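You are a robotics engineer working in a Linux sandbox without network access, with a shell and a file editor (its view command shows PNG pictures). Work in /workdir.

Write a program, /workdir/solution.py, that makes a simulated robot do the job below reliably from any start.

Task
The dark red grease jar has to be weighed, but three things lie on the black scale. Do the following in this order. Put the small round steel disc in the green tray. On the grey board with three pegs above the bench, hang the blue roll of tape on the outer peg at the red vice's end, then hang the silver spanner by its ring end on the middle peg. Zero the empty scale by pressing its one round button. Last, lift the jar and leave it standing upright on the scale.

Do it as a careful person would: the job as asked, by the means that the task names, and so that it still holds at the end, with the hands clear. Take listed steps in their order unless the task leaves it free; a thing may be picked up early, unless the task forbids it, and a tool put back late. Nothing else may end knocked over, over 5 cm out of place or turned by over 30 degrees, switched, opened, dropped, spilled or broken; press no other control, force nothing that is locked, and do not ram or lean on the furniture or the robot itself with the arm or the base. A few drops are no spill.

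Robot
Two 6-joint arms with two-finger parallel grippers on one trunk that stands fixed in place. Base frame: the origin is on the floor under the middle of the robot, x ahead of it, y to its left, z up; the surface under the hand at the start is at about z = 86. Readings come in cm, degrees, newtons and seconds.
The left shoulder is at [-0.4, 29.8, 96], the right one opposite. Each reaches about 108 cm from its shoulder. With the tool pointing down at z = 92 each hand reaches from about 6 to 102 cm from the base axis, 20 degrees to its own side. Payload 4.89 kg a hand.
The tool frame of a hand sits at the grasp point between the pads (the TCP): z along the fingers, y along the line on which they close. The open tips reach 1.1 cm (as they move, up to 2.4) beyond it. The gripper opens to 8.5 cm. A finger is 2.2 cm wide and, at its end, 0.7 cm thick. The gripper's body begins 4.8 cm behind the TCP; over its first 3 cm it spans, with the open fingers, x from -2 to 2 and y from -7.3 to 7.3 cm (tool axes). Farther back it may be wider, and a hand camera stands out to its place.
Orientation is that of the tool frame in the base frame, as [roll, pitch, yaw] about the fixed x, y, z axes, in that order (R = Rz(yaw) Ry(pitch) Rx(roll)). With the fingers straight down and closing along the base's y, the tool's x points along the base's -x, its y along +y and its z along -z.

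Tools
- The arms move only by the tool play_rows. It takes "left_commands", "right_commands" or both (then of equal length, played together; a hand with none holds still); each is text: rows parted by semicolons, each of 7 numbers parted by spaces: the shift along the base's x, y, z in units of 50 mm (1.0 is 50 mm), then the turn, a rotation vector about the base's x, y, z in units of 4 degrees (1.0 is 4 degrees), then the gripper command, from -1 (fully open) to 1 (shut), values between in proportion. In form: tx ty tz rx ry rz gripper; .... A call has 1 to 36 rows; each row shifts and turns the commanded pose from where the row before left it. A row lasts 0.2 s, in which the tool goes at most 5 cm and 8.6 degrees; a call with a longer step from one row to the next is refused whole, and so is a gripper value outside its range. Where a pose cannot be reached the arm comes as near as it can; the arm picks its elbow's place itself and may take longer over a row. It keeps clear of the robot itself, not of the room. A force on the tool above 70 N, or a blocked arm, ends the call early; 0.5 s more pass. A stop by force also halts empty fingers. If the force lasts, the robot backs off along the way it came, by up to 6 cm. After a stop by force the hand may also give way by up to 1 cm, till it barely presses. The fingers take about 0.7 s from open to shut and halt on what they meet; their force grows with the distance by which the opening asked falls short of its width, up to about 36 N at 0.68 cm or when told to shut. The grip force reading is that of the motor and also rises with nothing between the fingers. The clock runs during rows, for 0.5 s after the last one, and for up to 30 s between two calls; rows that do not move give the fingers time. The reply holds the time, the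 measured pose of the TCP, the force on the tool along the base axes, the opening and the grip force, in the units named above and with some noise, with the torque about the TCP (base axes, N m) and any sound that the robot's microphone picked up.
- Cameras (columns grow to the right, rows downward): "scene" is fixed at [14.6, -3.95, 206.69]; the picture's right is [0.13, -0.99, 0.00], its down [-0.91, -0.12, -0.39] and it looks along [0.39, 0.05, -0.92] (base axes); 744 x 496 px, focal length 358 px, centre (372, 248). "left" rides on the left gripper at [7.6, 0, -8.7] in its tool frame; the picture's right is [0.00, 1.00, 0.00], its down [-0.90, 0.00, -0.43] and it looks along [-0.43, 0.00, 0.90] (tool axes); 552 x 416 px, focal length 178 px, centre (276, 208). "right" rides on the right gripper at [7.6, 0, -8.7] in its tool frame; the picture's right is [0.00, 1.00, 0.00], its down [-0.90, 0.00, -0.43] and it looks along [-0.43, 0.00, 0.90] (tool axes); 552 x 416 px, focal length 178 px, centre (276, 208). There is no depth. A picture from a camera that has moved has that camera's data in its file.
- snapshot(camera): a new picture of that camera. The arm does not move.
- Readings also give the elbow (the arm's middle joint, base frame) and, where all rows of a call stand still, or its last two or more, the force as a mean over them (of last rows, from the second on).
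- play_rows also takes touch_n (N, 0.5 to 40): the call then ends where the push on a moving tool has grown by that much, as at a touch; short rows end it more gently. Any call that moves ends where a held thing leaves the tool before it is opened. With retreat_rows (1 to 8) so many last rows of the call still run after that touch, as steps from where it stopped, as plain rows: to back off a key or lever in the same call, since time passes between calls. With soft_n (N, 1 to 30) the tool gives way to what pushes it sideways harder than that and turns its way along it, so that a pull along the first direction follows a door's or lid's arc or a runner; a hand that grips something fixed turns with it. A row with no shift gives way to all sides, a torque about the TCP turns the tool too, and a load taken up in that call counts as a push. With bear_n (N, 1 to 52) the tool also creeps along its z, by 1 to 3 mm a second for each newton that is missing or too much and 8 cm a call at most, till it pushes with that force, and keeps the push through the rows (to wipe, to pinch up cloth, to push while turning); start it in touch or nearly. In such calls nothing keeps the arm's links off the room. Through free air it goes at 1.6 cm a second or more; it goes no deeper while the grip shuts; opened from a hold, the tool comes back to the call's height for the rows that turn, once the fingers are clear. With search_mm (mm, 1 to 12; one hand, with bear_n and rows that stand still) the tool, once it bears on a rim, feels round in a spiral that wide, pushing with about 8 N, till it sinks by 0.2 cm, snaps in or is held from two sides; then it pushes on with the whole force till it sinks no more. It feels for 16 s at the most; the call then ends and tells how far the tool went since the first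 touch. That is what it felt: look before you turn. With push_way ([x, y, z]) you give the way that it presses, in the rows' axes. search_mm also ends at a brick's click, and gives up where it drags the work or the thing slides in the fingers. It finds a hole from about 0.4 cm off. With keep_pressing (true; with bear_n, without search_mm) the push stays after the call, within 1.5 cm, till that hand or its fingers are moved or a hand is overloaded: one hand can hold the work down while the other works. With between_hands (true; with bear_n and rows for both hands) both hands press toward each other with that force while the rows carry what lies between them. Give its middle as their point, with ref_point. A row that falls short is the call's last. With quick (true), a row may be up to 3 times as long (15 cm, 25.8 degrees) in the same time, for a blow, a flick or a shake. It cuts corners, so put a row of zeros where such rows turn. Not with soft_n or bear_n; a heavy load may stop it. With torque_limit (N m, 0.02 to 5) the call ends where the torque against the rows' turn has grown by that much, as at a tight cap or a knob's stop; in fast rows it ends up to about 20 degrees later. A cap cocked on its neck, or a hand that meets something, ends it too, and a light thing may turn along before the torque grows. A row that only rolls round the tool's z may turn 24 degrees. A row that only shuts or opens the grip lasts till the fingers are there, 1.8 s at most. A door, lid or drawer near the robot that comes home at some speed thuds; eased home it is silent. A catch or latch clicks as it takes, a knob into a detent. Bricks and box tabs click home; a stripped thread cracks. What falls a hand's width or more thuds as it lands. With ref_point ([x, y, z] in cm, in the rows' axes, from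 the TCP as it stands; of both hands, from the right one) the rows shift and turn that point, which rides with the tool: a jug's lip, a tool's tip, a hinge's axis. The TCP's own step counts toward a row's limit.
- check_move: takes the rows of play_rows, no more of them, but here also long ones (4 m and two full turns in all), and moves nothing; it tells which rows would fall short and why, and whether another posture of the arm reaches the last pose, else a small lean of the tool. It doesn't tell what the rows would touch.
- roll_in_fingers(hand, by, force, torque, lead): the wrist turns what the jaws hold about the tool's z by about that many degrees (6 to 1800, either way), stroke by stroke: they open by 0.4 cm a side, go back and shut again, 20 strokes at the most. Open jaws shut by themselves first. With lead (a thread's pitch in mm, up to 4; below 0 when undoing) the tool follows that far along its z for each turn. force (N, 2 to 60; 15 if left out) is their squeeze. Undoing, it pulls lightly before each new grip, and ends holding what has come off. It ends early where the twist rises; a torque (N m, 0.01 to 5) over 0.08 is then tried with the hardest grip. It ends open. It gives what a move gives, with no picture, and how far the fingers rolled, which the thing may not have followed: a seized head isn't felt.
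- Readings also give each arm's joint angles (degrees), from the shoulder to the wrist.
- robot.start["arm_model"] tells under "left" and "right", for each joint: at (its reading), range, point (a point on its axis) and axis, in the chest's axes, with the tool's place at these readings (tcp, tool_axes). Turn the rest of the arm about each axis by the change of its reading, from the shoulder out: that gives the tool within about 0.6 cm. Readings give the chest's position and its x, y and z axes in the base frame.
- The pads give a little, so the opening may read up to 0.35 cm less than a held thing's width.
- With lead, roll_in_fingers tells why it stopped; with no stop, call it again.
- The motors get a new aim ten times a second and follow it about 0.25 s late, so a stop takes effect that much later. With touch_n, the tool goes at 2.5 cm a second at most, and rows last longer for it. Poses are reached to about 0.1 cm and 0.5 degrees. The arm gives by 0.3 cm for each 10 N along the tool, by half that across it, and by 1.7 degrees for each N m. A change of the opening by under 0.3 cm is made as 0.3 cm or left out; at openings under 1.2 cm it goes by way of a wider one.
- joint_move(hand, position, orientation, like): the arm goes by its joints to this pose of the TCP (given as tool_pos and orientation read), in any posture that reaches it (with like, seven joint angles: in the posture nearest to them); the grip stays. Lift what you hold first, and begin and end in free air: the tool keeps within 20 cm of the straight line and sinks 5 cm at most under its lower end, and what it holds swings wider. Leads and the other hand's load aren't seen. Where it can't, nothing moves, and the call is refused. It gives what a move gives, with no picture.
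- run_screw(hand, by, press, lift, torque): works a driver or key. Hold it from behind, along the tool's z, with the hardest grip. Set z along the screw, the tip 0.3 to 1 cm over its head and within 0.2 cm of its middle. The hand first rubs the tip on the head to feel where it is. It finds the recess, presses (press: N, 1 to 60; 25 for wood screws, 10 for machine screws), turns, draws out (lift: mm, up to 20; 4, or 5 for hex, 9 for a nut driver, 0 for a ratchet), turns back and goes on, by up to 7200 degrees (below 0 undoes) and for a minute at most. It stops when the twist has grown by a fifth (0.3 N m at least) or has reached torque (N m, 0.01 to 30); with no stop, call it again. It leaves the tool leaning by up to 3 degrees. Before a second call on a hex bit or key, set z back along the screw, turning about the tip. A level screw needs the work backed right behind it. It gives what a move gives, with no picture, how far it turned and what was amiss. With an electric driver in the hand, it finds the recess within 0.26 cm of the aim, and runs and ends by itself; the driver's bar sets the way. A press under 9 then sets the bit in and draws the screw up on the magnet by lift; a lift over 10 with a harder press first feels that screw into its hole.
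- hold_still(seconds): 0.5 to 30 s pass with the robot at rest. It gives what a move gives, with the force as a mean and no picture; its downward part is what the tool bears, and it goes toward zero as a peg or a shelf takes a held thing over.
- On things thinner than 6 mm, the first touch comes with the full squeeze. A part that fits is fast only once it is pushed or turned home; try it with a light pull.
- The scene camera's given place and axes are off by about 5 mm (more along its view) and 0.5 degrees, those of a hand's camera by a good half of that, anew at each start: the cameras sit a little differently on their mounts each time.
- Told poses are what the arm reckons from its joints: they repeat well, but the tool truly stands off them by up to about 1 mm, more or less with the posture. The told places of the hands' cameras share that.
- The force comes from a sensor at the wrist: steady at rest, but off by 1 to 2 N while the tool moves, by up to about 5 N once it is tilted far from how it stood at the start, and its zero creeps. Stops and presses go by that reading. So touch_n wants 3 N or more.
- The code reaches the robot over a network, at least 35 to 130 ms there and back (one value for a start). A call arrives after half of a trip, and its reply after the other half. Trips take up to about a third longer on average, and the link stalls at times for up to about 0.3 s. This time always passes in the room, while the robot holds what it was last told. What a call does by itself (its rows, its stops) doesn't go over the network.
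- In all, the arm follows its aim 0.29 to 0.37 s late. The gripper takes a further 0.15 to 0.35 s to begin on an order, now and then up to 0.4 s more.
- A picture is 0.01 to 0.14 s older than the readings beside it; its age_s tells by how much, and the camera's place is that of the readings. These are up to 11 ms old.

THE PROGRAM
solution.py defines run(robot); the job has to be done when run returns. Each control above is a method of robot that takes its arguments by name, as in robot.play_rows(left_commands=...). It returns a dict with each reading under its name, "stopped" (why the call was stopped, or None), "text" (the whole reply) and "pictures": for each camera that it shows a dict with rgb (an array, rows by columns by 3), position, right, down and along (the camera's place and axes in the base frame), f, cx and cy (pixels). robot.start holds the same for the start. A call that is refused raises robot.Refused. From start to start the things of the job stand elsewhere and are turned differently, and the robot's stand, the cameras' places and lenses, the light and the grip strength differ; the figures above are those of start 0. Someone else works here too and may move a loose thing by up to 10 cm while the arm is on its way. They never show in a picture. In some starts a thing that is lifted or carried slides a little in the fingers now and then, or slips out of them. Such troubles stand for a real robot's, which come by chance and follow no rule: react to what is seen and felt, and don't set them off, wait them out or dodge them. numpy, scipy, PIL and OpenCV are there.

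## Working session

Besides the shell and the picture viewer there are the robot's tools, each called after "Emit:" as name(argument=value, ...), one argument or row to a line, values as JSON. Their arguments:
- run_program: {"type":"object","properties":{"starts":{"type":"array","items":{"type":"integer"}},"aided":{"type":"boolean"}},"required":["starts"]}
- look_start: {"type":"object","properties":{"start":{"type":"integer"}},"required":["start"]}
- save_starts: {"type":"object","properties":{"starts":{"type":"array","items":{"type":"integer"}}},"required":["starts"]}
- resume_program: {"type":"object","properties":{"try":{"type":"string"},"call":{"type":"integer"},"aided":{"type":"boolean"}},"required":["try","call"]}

Start 0 reads:
time_s: 0.0
left_tool_pos: [37.32, 10.56, 139.3]
left_orientation: [-180.0, 0.0, -180.0]
left_ft_force: [0.0, 0.0, 0.0]
left_torque: [0.0, 0.0, 0.0]
left_opening: 8.53
left_grip_force: 0.1
left_joint angles: [27.5, 2.9, 0.0, 47.4, 50.3, 90.0, 27.5]
left_elbow: [7.61, 40.38, 138.42]
right_tool_pos: [33.55, -19.48, 139.26]
right_orientation: [180.0, 0.0, -180.0]
right_ft_force: [0.0, 0.0, 0.0]
right_torque: [0.0, 0.0, 0.0]
right_opening: 8.53
right_grip_force: 0.0
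right_joint angles: [17.1, -9.2, 0.0, 58.5, 49.3, 90.0, 17.1]
right_elbow: [-0.7, -43.3, 138.01]
chest position: [-0.0, 0.01, 95.98]
chest axes: [[1.0, -0.0002, 0.0], [0.0002, 1.0, 0.0], [0.0, 0.0, 1.0]]
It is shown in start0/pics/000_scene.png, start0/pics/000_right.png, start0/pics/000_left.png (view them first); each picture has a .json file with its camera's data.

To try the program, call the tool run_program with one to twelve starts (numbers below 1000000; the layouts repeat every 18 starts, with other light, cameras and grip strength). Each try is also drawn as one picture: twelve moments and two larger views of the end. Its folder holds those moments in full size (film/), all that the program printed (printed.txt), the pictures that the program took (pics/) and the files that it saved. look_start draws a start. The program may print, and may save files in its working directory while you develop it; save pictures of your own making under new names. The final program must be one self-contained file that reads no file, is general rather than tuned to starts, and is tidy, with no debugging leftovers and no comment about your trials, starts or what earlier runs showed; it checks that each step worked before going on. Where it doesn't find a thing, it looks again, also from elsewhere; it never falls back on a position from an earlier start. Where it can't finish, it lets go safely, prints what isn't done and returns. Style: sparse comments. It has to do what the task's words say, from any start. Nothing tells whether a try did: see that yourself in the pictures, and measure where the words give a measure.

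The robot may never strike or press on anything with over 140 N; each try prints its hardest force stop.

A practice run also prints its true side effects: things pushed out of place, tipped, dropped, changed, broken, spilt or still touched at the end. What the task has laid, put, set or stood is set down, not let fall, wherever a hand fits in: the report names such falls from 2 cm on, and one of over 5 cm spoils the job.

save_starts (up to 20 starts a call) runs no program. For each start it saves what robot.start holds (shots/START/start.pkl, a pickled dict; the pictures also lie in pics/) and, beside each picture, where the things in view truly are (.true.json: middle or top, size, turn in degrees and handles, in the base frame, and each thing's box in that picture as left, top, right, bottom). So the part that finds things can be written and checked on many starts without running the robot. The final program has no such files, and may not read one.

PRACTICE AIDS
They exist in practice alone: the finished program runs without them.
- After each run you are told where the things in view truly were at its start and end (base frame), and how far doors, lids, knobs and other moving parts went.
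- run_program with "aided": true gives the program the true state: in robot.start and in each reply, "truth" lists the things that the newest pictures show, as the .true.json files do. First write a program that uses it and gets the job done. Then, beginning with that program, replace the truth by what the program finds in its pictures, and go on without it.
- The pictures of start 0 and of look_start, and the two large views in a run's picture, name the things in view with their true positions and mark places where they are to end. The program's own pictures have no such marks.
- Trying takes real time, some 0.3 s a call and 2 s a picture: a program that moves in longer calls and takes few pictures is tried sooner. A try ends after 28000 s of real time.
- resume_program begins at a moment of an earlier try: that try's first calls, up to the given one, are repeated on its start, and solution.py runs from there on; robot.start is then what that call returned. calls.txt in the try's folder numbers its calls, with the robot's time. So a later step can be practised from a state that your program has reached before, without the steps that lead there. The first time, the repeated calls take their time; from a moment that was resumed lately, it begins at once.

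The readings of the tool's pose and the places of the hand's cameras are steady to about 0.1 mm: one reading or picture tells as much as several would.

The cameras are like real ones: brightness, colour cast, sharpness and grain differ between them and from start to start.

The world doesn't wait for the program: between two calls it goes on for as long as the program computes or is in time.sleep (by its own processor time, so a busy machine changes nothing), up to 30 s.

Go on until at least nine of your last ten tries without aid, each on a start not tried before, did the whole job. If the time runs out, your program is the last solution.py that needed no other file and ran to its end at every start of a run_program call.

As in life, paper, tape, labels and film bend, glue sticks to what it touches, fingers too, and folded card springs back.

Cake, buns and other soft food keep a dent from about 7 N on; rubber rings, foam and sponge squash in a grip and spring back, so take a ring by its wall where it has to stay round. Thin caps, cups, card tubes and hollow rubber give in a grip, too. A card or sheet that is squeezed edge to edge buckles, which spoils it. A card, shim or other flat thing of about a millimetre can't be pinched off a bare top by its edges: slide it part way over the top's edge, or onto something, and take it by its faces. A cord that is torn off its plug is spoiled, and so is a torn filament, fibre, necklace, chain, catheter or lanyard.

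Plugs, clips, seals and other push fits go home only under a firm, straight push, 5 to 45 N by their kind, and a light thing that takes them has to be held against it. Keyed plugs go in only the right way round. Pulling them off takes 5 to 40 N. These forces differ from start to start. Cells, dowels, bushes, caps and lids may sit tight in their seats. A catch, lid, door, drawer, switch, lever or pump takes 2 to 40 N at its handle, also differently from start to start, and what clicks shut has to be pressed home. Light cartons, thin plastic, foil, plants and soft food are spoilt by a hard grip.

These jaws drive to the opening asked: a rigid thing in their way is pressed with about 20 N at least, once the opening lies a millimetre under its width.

```bash
cd /workdir; ls -laR . | head -50; cat start0/pics/*.json; nproc; free -g; python3 -c "import cv2, scipy, numpy; print(cv2.__version__, scipy.__version__, numpy.__version__)"; python3 --version
```

```text
.:
total 16
drwxr-xr-x  4 agent agent 4096 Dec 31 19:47 .
drwxr-xr-x 22 root  root  4096 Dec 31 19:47 ..
drwxr-xr-x  2 agent agent 4096 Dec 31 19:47 pics
drwxr-xr-x  3 agent agent 4096 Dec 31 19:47 start0

./pics:
total 8
drwxr-xr-x 2 agent agent 4096 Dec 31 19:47 .
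drwxr-xr-x 4 agent agent 4096 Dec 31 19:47 ..

./start0:
total 12
drwxr-xr-x 3 agent agent 4096 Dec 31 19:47 .
drwxr-xr-x 4 agent agent 4096 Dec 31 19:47 ..
drwxr-xr-x 2 agent agent 4096 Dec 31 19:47 pics

./start0/pics:
total 1128
drwxr-xr-x 2 agent agent   4096 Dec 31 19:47 .
drwxr-xr-x 3 agent agent   4096 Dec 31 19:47 ..
-rw-r--r-- 1 agent agent    193 Jan  1  1970 000_left.json
-rw-r--r-- 1 agent agent 315306 Jan  1  1970 000_left.png
-rw-r--r-- 1 agent agent    193 Jan  1  1970 000_right.json
-rw-r--r-- 1 agent agent 306603 Jan  1  1970 000_right.png
-rw-r--r-- 1 agent agent    191 Jan  1  1970 000_scene.json
-rw-r--r-- 1 agent agent 511975 Jan  1  1970 000_scene.png
{"position": [29.68, 10.51, 147.9], "right": [0.0021, 1.0, 0.0008], "down": [0.9027, -0.0023, 0.4302], "along": [0.4302, -0.0001, -0.9027], "f": 178.5, "cx": 276.0, "cy": 208.0, "age_s": 0.104}{"position": [25.93, -19.5, 147.95], "right": [0.0021, 1.0, 0.0011], "down": [0.9032, -0.0024, 0.4291], "along": [0.4291, 0.0001, -0.9032], "f": 178.5, "cx": 276.0, "cy": 208.0, "age_s": 0.106}{"position": [14.6, -3.95, 206.69], "right": [0.1347, -0.9909, 0.0], "down": [-0.9116, -0.1239, -0.3919], "along": [0.3884, 0.0528, -0.92], "f": 357.6, "cx": 372.0, "cy": 248.0, "age_s": 0.1}2
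               total        used        free      shared  buff/cache   available
Mem:               3           0           3           0           0           3
Swap:              0           0           0
4.12.0 1.16.1 2.3.5
Python 3.13.15
```

View /workdir/start0/pics/000_scene.png

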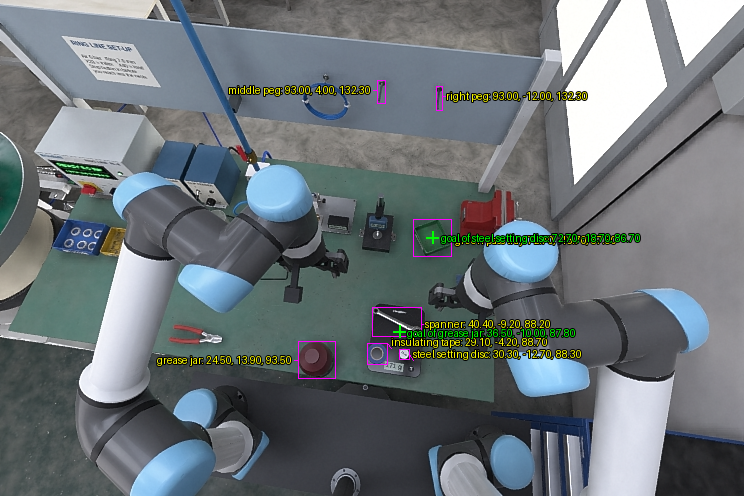

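View /workdir/start0/pics/000_right.png

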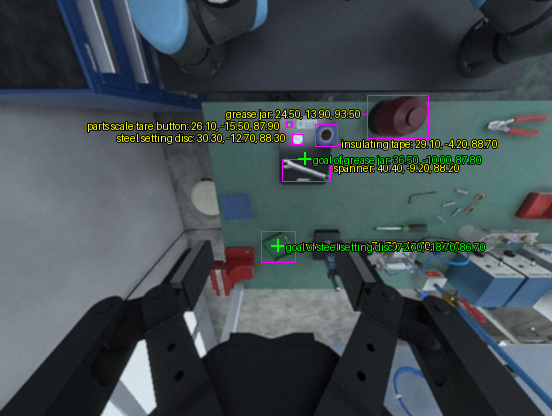

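View /workdir/start0/pics/000_left.png

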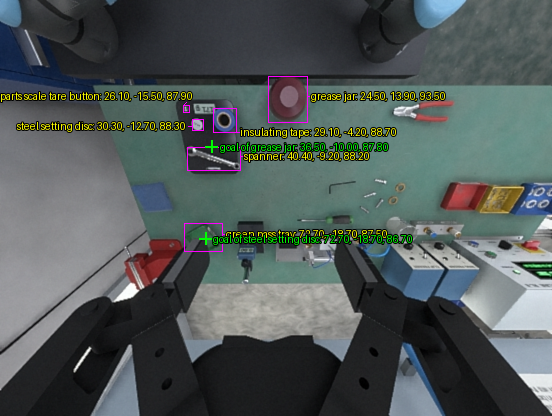

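Emit:
save_starts(
  starts=[0,1,2,3,4,5,6,7,8,9,10,11,12,13,14,15,16,17],
)

```text
shots/0: start.pkl, pics/000_scene.true.json, pics/000_right.true.json, pics/000_left.true.json
shots/1: start.pkl, pics/000_scene.true.json, pics/000_right.true.json, pics/000_left.true.json
shots/2: start.pkl, pics/000_scene.true.json, pics/000_right.true.json, pics/000_left.true.json
shots/3: start.pkl, pics/000_scene.true.json, pics/000_right.true.json, pics/000_left.true.json
shots/4: start.pkl, pics/000_scene.true.json, pics/000_right.true.json, pics/000_left.true.json
shots/5: start.pkl, pics/000_scene.true.json, pics/000_right.true.json, pics/000_left.true.json
shots/6: start.pkl, pics/000_scene.true.json, pics/000_right.true.json, pics/000_left.true.json
shots/7: start.pkl, pics/000_scene.true.json, pics/000_right.true.json, pics/000_left.true.json
shots/8: start.pkl, pics/000_scene.true.json, pics/000_right.true.json, pics/000_left.true.json
shots/9: start.pkl, pics/000_scene.true.json, pics/000_right.true.json, pics/000_left.true.json
shots/10: start.pkl, pics/000_scene.true.json, pics/000_right.true.json, pics/000_left.true.json
shots/11: start.pkl, pics/000_scene.true.json, pics/000_right.true.json, pics/000_left.true.json
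shots/12: start.pkl, pics/000_scene.true.json, pics/000_right.true.json, pics/000_left.true.json
shots/13: start.pkl, pics/000_scene.true.json, pics/000_right.true.json, pics/000_left.true.json
shots/14: start.pkl, pics/000_scene.true.json, pics/000_right.true.json, pics/000_left.true.json
shots/15: start.pkl, pics/000_scene.true.json, pics/000_right.true.json, pics/000_left.true.json
shots/16: start.pkl, pics/000_scene.true.json, pics/000_right.true.json, pics/000_left.true.json
shots/17: start.pkl, pics/000_scene.true.json, pics/000_right.true.json, pics/000_left.true.json
```

```bash
cd /workdir; ls shots/0 shots/0/pics; cat shots/0/pics/000_scene.true.json; echo; cat shots/0/pics/000_right.true.json; echo; python3 -c "
import pickle
s=pickle.load(open('shots/0/start.pkl','rb'))
for k,v in s.items():
    if k=='pictures':
        for c,p in v.items(): print(c,{a:(b if a!='rgb' else (b.shape,b.dtype)) for a,b in p.items()})
    else: print(repr(k),v)
"
```

```text
shots/0:
pics
start.pkl

shots/0/pics:
000_left.json
000_left.png
000_left.true.json
000_right.json
000_right.png
000_right.true.json
000_scene.json
000_scene.png
000_scene.true.json
{"time_s": 0.0, "things": [{"name": "steel setting disc", "centre": [30.3, -12.7, 88.3], "size": [3.2, 3.2, 1.0], "yaw": -120.0, "tilt": 0, "foot_top_z": [87.8, 88.8], "box": [399, 349, 409, 359]}, {"name": "green pass tray", "centre": [72.7, -18.7, 87.5], "size": [11.0, 10.0, 3.0], "yaw": -151.0, "tilt": 0, "foot_top_z": [86.0, 89.0], "box": [413, 219, 451, 256]}, {"name": "insulating tape", "centre": [29.1, -4.2, 88.7], "size": [6.2, 6.2, 1.9], "yaw": 166.0, "tilt": 0, "foot_top_z": [87.8, 89.7], "box": [367, 343, 387, 364]}, {"name": "right peg", "top": [93.0, -12.0, 132.3], "size": [0.8, 7.0], "yaw": -90.0, "box": [436, 86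, 442, 110]}, {"name": "spanner", "centre": [40.4, -9.2, 88.2], "size": [17.4, 3.0, 0.9], "yaw": -108.0, "tilt": 1, "foot_top_z": [87.6, 88.7], "handles": [[40.3, -9.3, 88.2]], "box": [372, 307, 421, 336]}, {"name": "middle peg", "top": [93.0, 4.0, 132.3], "size": [0.8, 7.0], "yaw": -90.0, "box": [377, 80, 385, 103]}, {"name": "parts scale tare button", "centre": [26.1, -15.5, 87.9], "handles": [[26.1, -15.5, 88.1]], "moves": "slides", "axis": [0.0, 0.0, -1.0], "now": -0.0, "shut_open": [0.0, 0.2]}, {"name": "grease jar", "centre": [24.5, 13.9, 93.5], "size": [10.0, 10.0, 15.0], "yaw": -13.0, "tilt": 0, "foot_top_z": [86.0, 101.0], "box": [298, 341, 335, 378]}, {"name": "parts scale pan", "top": [36.5, -10.0, 87.8], "size": [14.6, 14.0], "yaw": -90.0}]}
{"time_s": 0.0, "things": [{"name": "steel setting disc", "centre": [30.3, -12.7, 88.3], "size": [3.2, 3.2, 1.0], "yaw": -120.0, "tilt": 0, "foot_top_z": [87.8, 88.8], "box": [292, 134, 303, 144]}, {"name": "green pass tray", "centre": [72.7, -18.7, 87.5], "size": [11.0, 10.0, 3.0], "yaw": -151.0, "tilt": 0, "foot_top_z": [86.0, 89.0], "box": [261, 231, 295, 262]}, {"name": "insulating tape", "centre": [29.1, -4.2, 88.7], "size": [6.2, 6.2, 1.9], "yaw": 166.0, "tilt": 0, "foot_top_z": [87.8, 89.7], "box": [315, 124, 337, 146]}, {"name": "right peg", "top": [93.0, -12.0, 132.3], "size": [0.8, 7.0], "yaw": -90.0}, {"name": "spanner", "centre": [40.4, -9.2, 88.2], "size": [17.4, 3.0, 0.9], "yaw": -108.0, "tilt": 1, "foot_top_z": [87.6, 88.7], "handles": [[40.3, -9.3, 88.2]], "box": [282, 159, 330, 181]}, {"name": "middle peg", "top": [93.0, 4.0, 132.3], "size": [0.8, 7.0], "yaw": -90.0}, {"name": "parts scale tare button", "centre": [26.1, -15.5, 87.9], "handles": [[26.1, -15.5, 88.1]], "moves": "slides", "axis": [0.0, 0.0,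 -1.0], "now": -0.0, "shut_open": [0.0, 0.2], "box": [286, 121, 292, 127]}, {"name": "grease jar", "centre": [24.5, 13.9, 93.5], "size": [10.0, 10.0, 15.0], "yaw": -13.0, "tilt": 0, "foot_top_z": [86.0, 101.0], "box": [367, 95, 428, 138]}, {"name": "parts scale pan", "top": [36.5, -10.0, 87.8], "size": [14.6, 14.0], "yaw": -90.0}]}
'stopped' None
'text' time_s: 0.0
left_tool_pos: [37.32, 10.56, 139.3]
left_orientation: [-180.0, 0.0, -180.0]
left_ft_force: [0.0, 0.0, 0.0]
left_torque: [0.0, 0.0, 0.0]
left_opening: 8.53
left_grip_force: 0.1
left_joint angles: [27.5, 2.9, 0.0, 47.4, 50.3, 90.0, 27.5]
left_elbow: [7.61, 40.38, 138.42]
right_tool_pos: [33.55, -19.48, 139.26]
right_orientation: [180.0, 0.0, -180.0]
right_ft_force: [0.0, 0.0, 0.0]
right_torque: [0.0, 0.0, 0.0]
right_opening: 8.53
right_grip_force: 0.0
right_joint angles: [17.1, -9.2, 0.0, 58.5, 49.3, 90.0, 17.1]
right_elbow: [-0.7, -43.3, 138.01]
chest position: [-0.0, 0.01, 95.98]
chest axes: [[1.0, -0.0002, 0.0], [0.0002, 1.0, 0.0], [0.0, 0.0, 1.0]]
'time_s' 0.0
'left_tool_pos' [37.32, 10.56, 139.3]
'left_orientation' [-180.0, 0.0, -180.0]
'left_ft_force' [0.0, 0.0, 0.0]
'left_torque' [0.0, 0.0, 0.0]
'left_opening' 8.53
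'left_grip_force' 0.1
'left_joint angles' [27.5, 2.9, 0.0, 47.4, 50.3, 90.0, 27.5]
'left_elbow' [7.61, 40.38, 138.42]
'right_tool_pos' [33.55, -19.48, 139.26]
'right_orientation' [180.0, 0.0, -180.0]
'right_ft_force' [0.0, 0.0, 0.0]
'right_torque' [0.0, 0.0, 0.0]
'right_opening' 8.53
'right_grip_force' 0.0
'right_joint angles' [17.1, -9.2, 0.0, 58.5, 49.3, 90.0, 17.1]
'right_elbow' [-0.7, -43.3, 138.01]
'chest position' [-0.0, 0.01, 95.98]
'chest axes' [[1.0, -0.0002, 0.0], [0.0002, 1.0, 0.0], [0.0, 0.0, 1.0]]
scene {'position': array([ 14.6 ,  -3.95, 206.69]), 'right': array([ 0.1347, -0.9909,  0.    ]), 'down': array([-0.9116, -0.1239, -0.3919]), 'along': array([ 0.3884,  0.0528, -0.92  ]), 'f': 357.6, 'cx': 372.0, 'cy': 248.0, 'age_s': 0.1, 'rgb': ((496, 744, 3), dtype('uint8'))}
right {'position': array([ 25.93, -19.5 , 147.95]), 'right': array([0.0021, 1.    , 0.0011]), 'down': array([ 0.9032, -0.0024,  0.4291]), 'along': array([ 4.291e-01,  1.000e-04, -9.032e-01]), 'f': 178.5, 'cx': 276.0, 'cy': 208.0, 'age_s': 0.106, 'rgb': ((416, 552, 3), dtype('uint8'))}
left {'position': array([ 29.68,  10.51, 147.9 ]), 'right': array([2.1e-03, 1.0e+00, 8.0e-04]), 'down': array([ 0.9027, -0.0023,  0.4302]), 'along': array([ 4.302e-01, -1.000e-04, -9.027e-01]), 'f': 178.5, 'cx': 276.0, 'cy': 208.0, 'age_s': 0.104, 'rgb': ((416, 552, 3), dtype('uint8'))}
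'arm_model' {'left': {'at': [27.51, 2.88, 0.0, 47.39, 50.29, 90.0, 27.49], 'range': [[-170.0, 170.0], [-95.0, 112.0], [0.0, 0.0], [2.0, 164.0], [-66.0, 273.0], [-170.0, 170.0], [-175.0, 175.0]], 'point': [[6.0, 42.0, 0.0], [-0.37, 29.76, 0.0], [-0.37, 29.76, 0.0], [7.57, 40.39, 42.45], [34.31, 26.47, 67.5], [28.45, 15.2, 67.5], [37.32, 10.58, 57.5]], 'axis': [[0.0, 0.0, -1.0], [0.4618, 0.887, 0.0], [0.0, 0.0, 0.0], [0.4618, 0.887, 0.0], [-0.4618, -0.887, 0.0], [0.887, -0.4618, 0.0002], [-0.0002, 0.0002, 1.0]], 'slides': [False, False, False, False, False, False, False], 'tcp': [37.32, 10.58, 43.3], 'tool_axes': [[-1.0, 0.0002, -0.0002], [0.0002, 1.0, -0.0002], [0.0002, -0.0002, -1.0]]}, 'right': {'at': [17.11, -9.17, 0.0, 58.54, 49.32, 89.99, 17.12], 'range': [[-170.0, 170.0], [-95.0, 112.0], [0.0, 0.0], [2.0, 164.0], [-66.0, 273.0], [-170.0, 170.0], [-175.0, 175.0]], 'point': [[6.0, -42.0, 0.0], [1.94, -28.81, 0.0], [1.94, -28.81, 0.0], [-0.68, -43.32, 41.96], [27.75, -34.57, 67.48], [24.01, -22.43, 67.48], [33.56, -19.49, 57.48]], 'axis': [[0.0, 0.0, 1.0], [-0.2943, 0.9557, 0.0], [0.0, 0.0, 0.0], [-0.2943, 0.9557, 0.0], [0.2943, -0.9557, 0.0], [-0.9557, -0.2943, 0.0008], [-0.0008, -0.0001, -1.0]], 'slides': [False, False, False, False, False, False, False], 'tcp': [33.55, -19.49, 43.27], 'tool_axes': [[-1.0, 0.0001, 0.0008], [0.0001, 1.0, -0.0001], [-0.0008, -0.0001, -1.0]]}}
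```

```bash
cd /workdir; python3 -c "
import pickle,json
for i in range(18):
    s=pickle.load(open(f'shots/{i}/start.pkl','rb'))
    print('==',i,s['left_tool_pos'],s['left_orientation'],s['right_tool_pos'],s['right_orientation'],s['chest position'], s['pictures']['scene']['position'],s['pictures']['scene']['along'],s['pictures']['scene']['f'],s['pictures']['left']['f'])
    th={}
    for c in ['scene','left','right']:
        for t in json.load(open(f'shots/{i}/pics/000_{c}.true.json'))['things']:
            th.setdefault(t['name'],t)
    for n in sorted(th):
        t=th[n]
        print('   ',n,t.get('centre',t.get('top')),t.get('size'),t.get('yaw'),t.get('tilt'),t.get('foot_top_z'))
"
python3 -c "
import cv2,numpy as np
for k in range(3):
    ims=[cv2.imread(f'/workdir/shots/{i}/pics/000_scene.png') for i in range(6*k,6*k+6)]
    cv2.imwrite(f'/tmp/m{k}.png',np.vstack([np.hstack(ims[j:j+2]) for j in (0,2,4)]))
"
```

```text
== 0 [37.32, 10.56, 139.3] [-180.0, 0.0, -180.0] [33.55, -19.48, 139.26] [180.0, 0.0, -180.0] [-0.0, 0.01, 95.98] [ 14.6   -3.95 206.69] [ 0.3884  0.0528 -0.92  ] 357.6 178.5
    grease jar [24.5, 13.9, 93.5] [10.0, 10.0, 15.0] -13.0 0 [86.0, 101.0]
    green pass tray [72.7, -18.7, 87.5] [11.0, 10.0, 3.0] -151.0 0 [86.0, 89.0]
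    insulating tape [29.1, -4.2, 88.7] [6.2, 6.2, 1.9] 166.0 0 [87.8, 89.7]
    middle peg [93.0, 4.0, 132.3] [0.8, 7.0] -90.0 None None
    parts scale pan [36.5, -10.0, 87.8] [14.6, 14.0] -90.0 None None
    parts scale tare button [26.1, -15.5, 87.9] None None None None
    right peg [93.0, -12.0, 132.3] [0.8, 7.0] -90.0 None None
    spanner [40.4, -9.2, 88.2] [17.4, 3.0, 0.9] -108.0 1 [87.6, 88.7]
    steel setting disc [30.3, -12.7, 88.3] [3.2, 3.2, 1.0] -120.0 0 [87.8, 88.8]
== 1 [36.57, 12.95, 139.29] [180.0, 0.0, -180.0] [33.91, -18.86, 139.31] [180.0, 0.0, 180.0] [-0.01, -0.0, 96.0] [ 69.23  -9.87 210.5 ] [-0.0548  0.0987 -0.9936] 542.1 178.5
    grease jar [44.5, 17.6, 93.5] [10.0, 10.0, 15.0] 152.0 0 [86.0, 101.0]
    green pass tray [64.6, -18.9, 87.5] [11.0, 10.0, 3.0] 165.0 0 [86.0, 89.0]
    insulating tape [41.3, -0.5, 88.7] [6.2, 6.2, 1.9] -90.0 0 [87.8, 89.7]
    middle peg [98.0, 4.0, 132.3] [0.8, 7.0] -90.0 None None
    parts scale pan [44.8, -4.5, 87.8] [14.6, 14.0] -90.0 None None
    parts scale tare button [34.4, -10.0, 87.9] None None None None
    right peg [98.0, -12.0, 132.3] [0.8, 7.0] -90.0 None None
    spanner [51.3, -3.0, 88.2] [17.4, 3.0, 0.9] -79.0 1 [87.6, 88.7]
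    steel setting disc [39.5, -7.2, 88.3] [3.2, 3.2, 1.0] 180.0 0 [87.8, 88.8]
== 2 [37.57, 9.7, 139.31] [180.0, 0.0, 180.0] [34.48, -17.76, 139.26] [-180.0, 0.0, -180.0] [-0.01, -0.01, 96.0] [ 58.21   6.69 214.45] [-0.0193 -0.1234 -0.9922] 563.3 178.5
    grease jar [48.6, 11.1, 93.5] [10.0, 10.0, 15.0] 132.0 0 [86.0, 101.0]
    green pass tray [61.1, -10.7, 87.5] [11.0, 10.0, 3.0] 78.0 0 [86.0, 89.0]
    insulating tape [27.2, -5.3, 88.7] [6.2, 6.2, 1.9] -27.0 0 [87.8, 89.7]
    middle peg [93.0, 4.0, 132.3] [0.8, 7.0] -90.0 None None
    parts scale pan [32.3, -10.0, 87.8] [14.6, 14.0] -90.0 None None
    parts scale tare button [21.9, -15.5, 87.9] None None None None
    right peg [93.0, -12.0, 132.3] [0.8, 7.0] -90.0 None None
    spanner [36.8, -10.0, 88.2] [17.4, 3.0, 0.9] -90.0 1 [87.6, 88.7]
    steel setting disc [27.1, -12.9, 88.3] [3.2, 3.2, 1.0] 27.0 0 [87.8, 88.8]
== 3 [35.45, 15.85, 141.55] [-180.0, 0.0, 179.9] [34.09, -18.63, 139.29] [180.0, 0.0, 179.9] [-0.01, -0.0, 96.01] [ 86.06  11.63 205.98] [-0.2833 -0.1537 -0.9466] 463.4 178.5
    grease jar [35.6, 17.8, 93.5] [10.0, 10.0, 15.0] 76.0 0 [86.0, 101.0]
    green pass tray [73.1, -18.9, 87.5] [11.0, 10.0, 3.0] 77.0 0 [86.0, 89.0]
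    insulating tape [32.4, -0.9, 88.7] [6.2, 6.2, 1.9] 85.0 0 [87.8, 89.7]
    middle peg [93.0, 4.0, 132.3] [0.8, 7.0] -90.0 None None
    parts scale pan [39.8, -4.5, 87.8] [14.6, 14.0] -90.0 None None
    parts scale tare button [29.4, -10.0, 87.9] None None None None
    right peg [93.0, -12.0, 132.3] [0.8, 7.0] -90.0 None None
    spanner [44.3, -4.5, 88.2] [17.4, 3.0, 0.9] -90.0 1 [87.6, 88.7]
    steel setting disc [38.0, -9.7, 88.3] [3.2, 3.2, 1.0] 10.0 0 [87.8, 88.8]
== 4 [36.2, 13.82, 139.25] [179.9, 0.1, 179.9] [33.5, -19.6, 143.84] [-180.0, 0.0, 179.9] [-0.01, 0.02, 96.01] [ 90.01  -3.16 209.15] [-0.3091 -0.0011 -0.951 ] 471.6 178.5
    grease jar [37.9, 7.5, 93.5] [10.0, 10.0, 15.0] 0.0 0 [86.0, 101.0]
    green pass tray [83.3, -20.1, 87.5] [11.0, 10.0, 3.0] -103.0 0 [86.0, 89.0]
    insulating tape [38.2, -4.3, 88.7] [6.2, 6.2, 1.9] -8.0 0 [87.8, 89.7]
    middle peg [93.0, 4.0, 132.3] [0.8, 7.0] -90.0 None None
    parts scale pan [43.5, -10.0, 87.8] [14.6, 14.0] -90.0 None None
    parts scale tare button [33.1, -15.5, 87.9] None None None None
    right peg [93.0, -12.0, 132.3] [0.8, 7.0] -90.0 None None
    spanner [48.0, -10.0, 88.2] [17.4, 3.0, 0.9] -90.0 1 [87.6, 88.7]
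    steel setting disc [38.5, -13.5, 88.3] [3.2, 3.2, 1.0] -2.0 0 [87.8, 88.8]
== 5 [37.63, 9.45, 139.31] [-180.0, 0.0, 180.0] [31.9, -22.11, 142.37] [180.0, 0.0, 179.9] [0.0, -0.0, 95.99] [ 83.21  11.14 209.76] [-0.2207 -0.2494 -0.9429] 501.1 178.5
    grease jar [52.5, 5.5, 93.5] [10.0, 10.0, 15.0] -28.0 0 [86.0, 101.0]
    green pass tray [62.8, -17.0, 87.5] [11.0, 10.0, 3.0] -108.0 0 [86.0, 89.0]
    insulating tape [29.3, -10.7, 88.7] [6.2, 6.2, 1.9] 95.0 0 [87.8, 89.7]
    middle peg [98.0, -1.0, 132.3] [0.8, 7.0] -90.0 None None
    parts scale pan [37.1, -15.0, 87.8] [14.6, 14.0] -90.0 None None
    parts scale tare button [26.7, -20.5, 87.9] None None None None
    right peg [98.0, -17.0, 132.3] [0.8, 7.0] -90.0 None None
    spanner [42.6, -13.5, 88.2] [17.4, 3.0, 0.9] 75.0 1 [87.6, 88.7]
    steel setting disc [30.7, -19.4, 88.3] [3.2, 3.2, 1.0] -22.0 0 [87.8, 88.8]
== 6 [37.7, 9.17, 139.28] [-180.0, 0.0, 180.0] [31.48, -22.72, 143.29] [-180.0, -0.1, 180.0] [-0.0, 0.0, 95.99] [ 59.39  -6.87 212.17] [-3.090e-02 -7.000e-04 -9.995e-01] 394.2 178.5
    grease jar [53.6, 7.7, 93.5] [10.0, 10.0, 15.0] 0.0 0 [86.0, 101.0]
    green pass tray [63.6, -13.5, 87.5] [11.0, 10.0, 3.0] -8.0 0 [86.0, 89.0]
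    insulating tape [30.9, -8.6, 88.7] [6.2, 6.2, 1.9] -19.0 0 [87.8, 89.7]
    middle peg [93.0, 4.0, 132.3] [0.8, 7.0] -90.0 None None
    parts scale pan [34.4, -10.0, 87.8] [14.6, 14.0] -90.0 None None
    parts scale tare button [24.0, -15.5, 87.9] None None None None
    right peg [93.0, -12.0, 132.3] [0.8, 7.0] -90.0 None None
    spanner [38.9, -10.0, 88.2] [17.4, 3.0, 0.9] -90.0 1 [87.6, 88.7]
    steel setting disc [32.6, -16.1, 88.3] [3.2, 3.2, 1.0] 34.0 0 [87.8, 88.8]
== 7 [38.41, 5.38, 139.31] [-180.0, 0.0, -180.0] [37.66, -28.84, 139.19] [-179.9, -0.1, -180.0] [0.01, 0.0, 96.01] [ 81.12  -9.15 207.76] [-0.2284  0.0032 -0.9736] 416.7 178.5
    grease jar [37.0, 1.0, 93.5] [10.0, 10.0, 15.0] 82.0 0 [86.0, 101.0]
    green pass tray [57.4, -17.4, 87.5] [11.0, 10.0, 3.0] 133.0 0 [86.0, 89.0]
    insulating tape [30.6, -11.0, 88.7] [6.2, 6.2, 1.9] -90.0 0 [87.8, 89.7]
    middle peg [93.0, -1.0, 132.3] [0.8, 7.0] -90.0 None None
    parts scale pan [34.1, -15.0, 87.8] [14.6, 14.0] -90.0 None None
    parts scale tare button [23.7, -20.5, 87.9] None None None None
    right peg [93.0, -17.0, 132.3] [0.8, 7.0] -90.0 None None
    spanner [39.1, -16.5, 88.2] [17.4, 3.0, 0.9] 103.0 1 [87.6, 88.7]
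    steel setting disc [31.4, -17.8, 88.3] [3.2, 3.2, 1.0] -159.0 0 [87.8, 88.8]
== 8 [37.82, 8.79, 139.31] [180.0, 0.0, 180.0] [33.35, -19.93, 139.27] [-180.0, 0.0, 179.9] [0.0, 0.01, 96.02] [ 72.1   -3.9  215.14] [-0.0535 -0.064  -0.9965] 510.6 178.5
    grease jar [51.1, 15.2, 93.5] [10.0, 10.0, 15.0] -14.0 0 [86.0, 101.0]
    green pass tray [92.5, -11.8, 87.5] [11.0, 10.0, 3.0] -110.0 0 [86.0, 89.0]
    insulating tape [52.5, -4.3, 88.7] [6.2, 6.2, 1.9] -16.0 0 [87.8, 89.7]
    middle peg [98.0, 4.0, 132.3] [0.8, 7.0] -90.0 None None
    parts scale pan [59.6, -10.0, 87.8] [14.6, 14.0] -90.0 None None
    parts scale tare button [49.2, -15.5, 87.9] None None None None
    right peg [98.0, -12.0, 132.3] [0.8, 7.0] -90.0 None None
    spanner [64.1, -10.0, 88.2] [17.4, 3.0, 0.9] -90.0 1 [87.6, 88.7]
    steel setting disc [54.9, -14.1, 88.3] [3.2, 3.2, 1.0] -12.0 0 [87.8, 88.8]
== 9 [38.32, 6.13, 139.33] [-180.0, 0.1, 179.9] [33.71, -19.17, 139.28] [180.0, -0.1, -180.0] [0.0, 0.0, 96.0] [ 76.84 -15.15 210.16] [-0.1162  0.1171 -0.9863] 510.8 178.5
    grease jar [34.5, 3.4, 93.5] [10.0, 10.0, 15.0] -153.0 0 [86.0, 101.0]
    green pass tray [73.9, -20.2, 87.5] [11.0, 10.0, 3.0] -125.0 0 [86.0, 89.0]
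    insulating tape [37.6, -10.1, 88.7] [6.2, 6.2, 1.9] -23.0 0 [87.8, 89.7]
    middle peg [98.0, 4.0, 132.3] [0.8, 7.0] -90.0 None None
    parts scale pan [44.8, -13.7, 87.8] [14.6, 14.0] -90.0 None None
    parts scale tare button [34.4, -19.2, 87.9] None None None None
    right peg [98.0, -12.0, 132.3] [0.8, 7.0] -90.0 None None
    spanner [49.3, -13.7, 88.2] [17.4, 3.0, 0.9] -90.0 1 [87.6, 88.7]
    steel setting disc [42.1, -19.3, 88.3] [3.2, 3.2, 1.0] 91.0 0 [87.8, 88.8]
== 10 [37.58, 9.57, 139.28] [-180.0, 0.0, 180.0] [35.93, -14.63, 139.27] [180.0, 0.0, 180.0] [0.01, 0.01, 96.01] [ 92.35   9.58 215.27] [-0.2736 -0.0346 -0.9612] 497.5 178.5
    grease jar [45.2, 32.9, 93.5] [10.0, 10.0, 15.0] -68.0 0 [86.0, 101.0]
    green pass tray [86.4, -20.6, 87.5] [11.0, 10.0, 3.0] 0.0 0 [86.0, 89.0]
    insulating tape [42.7, -6.8, 88.7] [6.2, 6.2, 1.9] -60.0 0 [87.8, 89.7]
    middle peg [98.0, 4.0, 132.3] [0.8, 7.0] -90.0 None None
    parts scale pan [48.9, -10.0, 87.8] [14.6, 14.0] -90.0 None None
    parts scale tare button [38.5, -15.5, 87.9] None None None None
    right peg [98.0, -12.0, 132.3] [0.8, 7.0] -90.0 None None
    spanner [53.4, -10.0, 88.2] [17.4, 3.0, 0.9] -90.0 1 [87.6, 88.7]
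    steel setting disc [41.1, -14.8, 88.3] [3.2, 3.2, 1.0] 57.0 0 [87.8, 88.8]
== 11 [36.55, 13.08, 139.35] [-180.0, 0.1, 179.9] [32.91, -20.51, 139.28] [180.0, 0.0, -179.9] [0.01, -0.01, 95.99] [ 75.88   6.04 209.2 ] [-0.1428 -0.1739 -0.9744] 510.1 178.5
    grease jar [37.1, 8.0, 93.5] [10.0, 10.0, 15.0] 8.0 0 [86.0, 101.0]
    green pass tray [84.2, -8.7, 87.5] [11.0, 10.0, 3.0] 12.0 0 [86.0, 89.0]
    insulating tape [46.4, -4.0, 88.7] [6.2, 6.2, 1.9] -7.0 0 [87.8, 89.7]
    middle peg [93.0, 4.0, 132.3] [0.8, 7.0] -90.0 None None
    parts scale pan [53.3, -10.0, 87.8] [14.6, 14.0] -90.0 None None
    parts scale tare button [42.9, -15.5, 87.9] None None None None
    right peg [93.0, -12.0, 132.3] [0.8, 7.0] -90.0 None None
    spanner [57.8, -10.0, 88.2] [17.4, 3.0, 0.9] -90.0 1 [87.6, 88.7]
    steel setting disc [45.4, -13.4, 88.3] [3.2, 3.2, 1.0] -73.0 0 [87.8, 88.8]
== 12 [36.97, 11.76, 141.37] [-179.9, 0.0, -180.0] [51.31, -28.24, 122.87] [-179.9, 0.0, -179.9] [-0.01, 0.01, 96.0] [ 67.88  16.09 211.51] [-0.0688 -0.2313 -0.9705] 583.4 178.5
    blue rag [59.9, -34.4, 86.3] None None None None
    gauge plunger [75.0, 1.0, 98.5] None None None None
    grease jar [31.8, 18.5, 93.5] [10.0, 10.0, 15.0] 86.0 0 [86.0, 101.0]
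    green pass tray [45.4, -32.9, 87.5] [11.0, 10.0, 3.0] -90.0 0 [86.0, 89.0]
    insulating tape [32.3, -6.2, 88.7] [6.2, 6.2, 1.9] -96.0 0 [87.8, 89.7]
    middle peg [98.0, 4.0, 132.3] [0.8, 7.0] -90.0 None None
    parts scale [36.4, -10.0, 86.9] [17.0, 22.0, 1.8] -90.0 0 [86.0, 87.8]
    parts scale pan [38.2, -10.0, 87.8] [14.6, 14.0] -90.0 None None
    parts scale tare button [27.8, -15.5, 87.9] None None None None
    right peg [98.0, -12.0, 132.3] [0.8, 7.0] -90.0 None None
    spanner [45.2, -9.7, 88.2] [17.4, 3.0, 0.9] -99.0 1 [87.6, 88.7]
    steel setting disc [30.5, -16.8, 88.3] [3.2, 3.2, 1.0] -14.0 0 [87.8, 88.8]
== 13 [37.19, 11.41, 139.28] [180.0, 0.0, -179.9] [33.95, -18.88, 139.3] [-179.9, -0.1, -179.9] [-0.0, -0.01, 95.99] [ 63.91  -0.72 209.58] [-0.0281 -0.0206 -0.9994] 436.4 178.5
    grease jar [44.2, 17.3, 93.5] [10.0, 10.0, 15.0] -2.0 0 [86.0, 101.0]
    green pass tray [70.6, -16.4, 87.5] [11.0, 10.0, 3.0] 159.0 0 [86.0, 89.0]
    insulating tape [41.8, -9.8, 88.7] [6.2, 6.2, 1.9] 173.0 0 [87.8, 89.7]
    middle peg [93.0, -1.0, 132.3] [0.8, 7.0] -90.0 None None
    parts scale pan [47.6, -15.0, 87.8] [14.6, 14.0] -90.0 None None
    parts scale tare button [37.2, -20.5, 87.9] None None None None
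    right peg [93.0, -17.0, 132.3] [0.8, 7.0] -90.0 None None
    spanner [52.9, -13.4, 88.2] [17.4, 3.0, 0.9] 110.0 1 [87.6, 88.7]
    steel setting disc [43.5, -20.6, 88.3] [3.2, 3.2, 1.0] 71.0 0 [87.8, 88.8]
== 14 [36.89, 12.25, 139.37] [180.0, 0.1, -179.9] [33.6, -19.32, 139.28] [180.0, -0.1, 180.0] [-0.0, -0.01, 96.0] [ 86.76   8.41 213.48] [-0.2382 -0.1275 -0.9628] 463.6 178.5
    grease jar [36.4, 15.2, 93.5] [10.0, 10.0, 15.0] 33.0 0 [86.0, 101.0]
    green pass tray [91.8, -17.8, 87.5] [11.0, 10.0, 3.0] 180.0 0 [86.0, 89.0]
    insulating tape [48.5, -6.0, 88.7] [6.2, 6.2, 1.9] 99.0 0 [87.8, 89.7]
    middle peg [98.0, 4.0, 132.3] [0.8, 7.0] -90.0 None None
    parts scale pan [50.3, -10.0, 87.8] [14.6, 14.0] -90.0 None None
    parts scale tare button [39.9, -15.5, 87.9] None None None None
    right peg [98.0, -12.0, 132.3] [0.8, 7.0] -90.0 None None
    spanner [56.6, -11.8, 88.2] [17.4, 3.0, 0.9] 98.0 1 [87.6, 88.7]
    steel setting disc [49.3, -13.5, 88.3] [3.2, 3.2, 1.0] -91.0 0 [87.8, 88.8]
== 15 [36.98, 11.79, 139.31] [-180.0, 0.0, -180.0] [35.83, -14.85, 139.24] [-180.0, 0.0, -180.0] [0.02, -0.01, 96.0] [ 98.12  -0.36 210.26] [-0.3438  0.0064 -0.939 ] 518.3 178.5
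    grease jar [47.8, 19.1, 93.5] [10.0, 10.0, 15.0] 176.0 0 [86.0, 101.0]
    green pass tray [92.2, -7.6, 87.5] [11.0, 10.0, 3.0] 165.0 0 [86.0, 89.0]
    insulating tape [43.8, -6.2, 88.7] [6.2, 6.2, 1.9] -85.0 0 [87.8, 89.7]
    middle peg [93.0, 4.0, 132.3] [0.8, 7.0] -90.0 None None
    parts scale pan [49.4, -10.0, 87.8] [14.6, 14.0] -90.0 None None
    parts scale tare button [39.0, -15.5, 87.9] None None None None
    right peg [93.0, -12.0, 132.3] [0.8, 7.0] -90.0 None None
    spanner [53.9, -10.0, 88.2] [17.4, 3.0, 0.9] -90.0 1 [87.6, 88.7]
    steel setting disc [48.7, -17.0, 88.3] [3.2, 3.2, 1.0] 13.0 0 [87.8, 88.8]
== 16 [36.77, 12.27, 139.34] [-180.0, 0.0, 179.9] [34.35, -18.06, 143.67] [180.0, 0.0, 180.0] [0.01, -0.02, 95.99] [ 69.98   2.2  213.54] [-0.1011 -0.1245 -0.987 ] 565.4 178.5
    grease jar [34.0, 16.8, 93.5] [10.0, 10.0, 15.0] -91.0 0 [86.0, 101.0]
    green pass tray [75.2, -21.9, 87.5] [11.0, 10.0, 3.0] 30.0 0 [86.0, 89.0]
    insulating tape [35.0, -6.1, 88.7] [6.2, 6.2, 1.9] 156.0 0 [87.8, 89.7]
    middle peg [93.0, -1.0, 132.3] [0.8, 7.0] -90.0 None None
    parts scale pan [39.8, -11.7, 87.8] [14.6, 14.0] -90.0 None None
    parts scale tare button [29.4, -17.2, 87.9] None None None None
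    right peg [93.0, -17.0, 132.3] [0.8, 7.0] -90.0 None None
    spanner [44.3, -11.7, 88.2] [17.4, 3.0, 0.9] -90.0 1 [87.6, 88.7]
    steel setting disc [33.1, -16.5, 88.3] [3.2, 3.2, 1.0] 127.0 0 [87.8, 88.8]
== 17 [36.67, 12.7, 139.29] [179.9, 0.0, 180.0] [33.8, -19.11, 139.31] [-180.0, 0.0, 179.9] [-0.01, 0.0, 96.0] [ 86.27  19.72 206.19] [-0.2478 -0.2949 -0.9228] 522.7 178.5
    grease jar [43.7, 15.0, 93.5] [10.0, 10.0, 15.0] 75.0 0 [86.0, 101.0]
    green pass tray [76.6, -14.8, 87.5] [11.0, 10.0, 3.0] 10.0 0 [86.0, 89.0]
    insulating tape [36.3, -7.3, 88.7] [6.2, 6.2, 1.9] -174.0 0 [87.8, 89.7]
    middle peg [98.0, 4.0, 132.3] [0.8, 7.0] -90.0 None None
    parts scale pan [39.9, -10.0, 87.8] [14.6, 14.0] -90.0 None None
    parts scale tare button [29.5, -15.5, 87.9] None None None None
    right peg [98.0, -12.0, 132.3] [0.8, 7.0] -90.0 None None
    spanner [46.9, -10.9, 88.2] [17.4, 3.0, 0.9] -83.0 1 [87.6, 88.7]
    steel setting disc [36.4, -14.0, 88.3] [3.2, 3.2, 1.0] -90.0 0 [87.8, 88.8]
```

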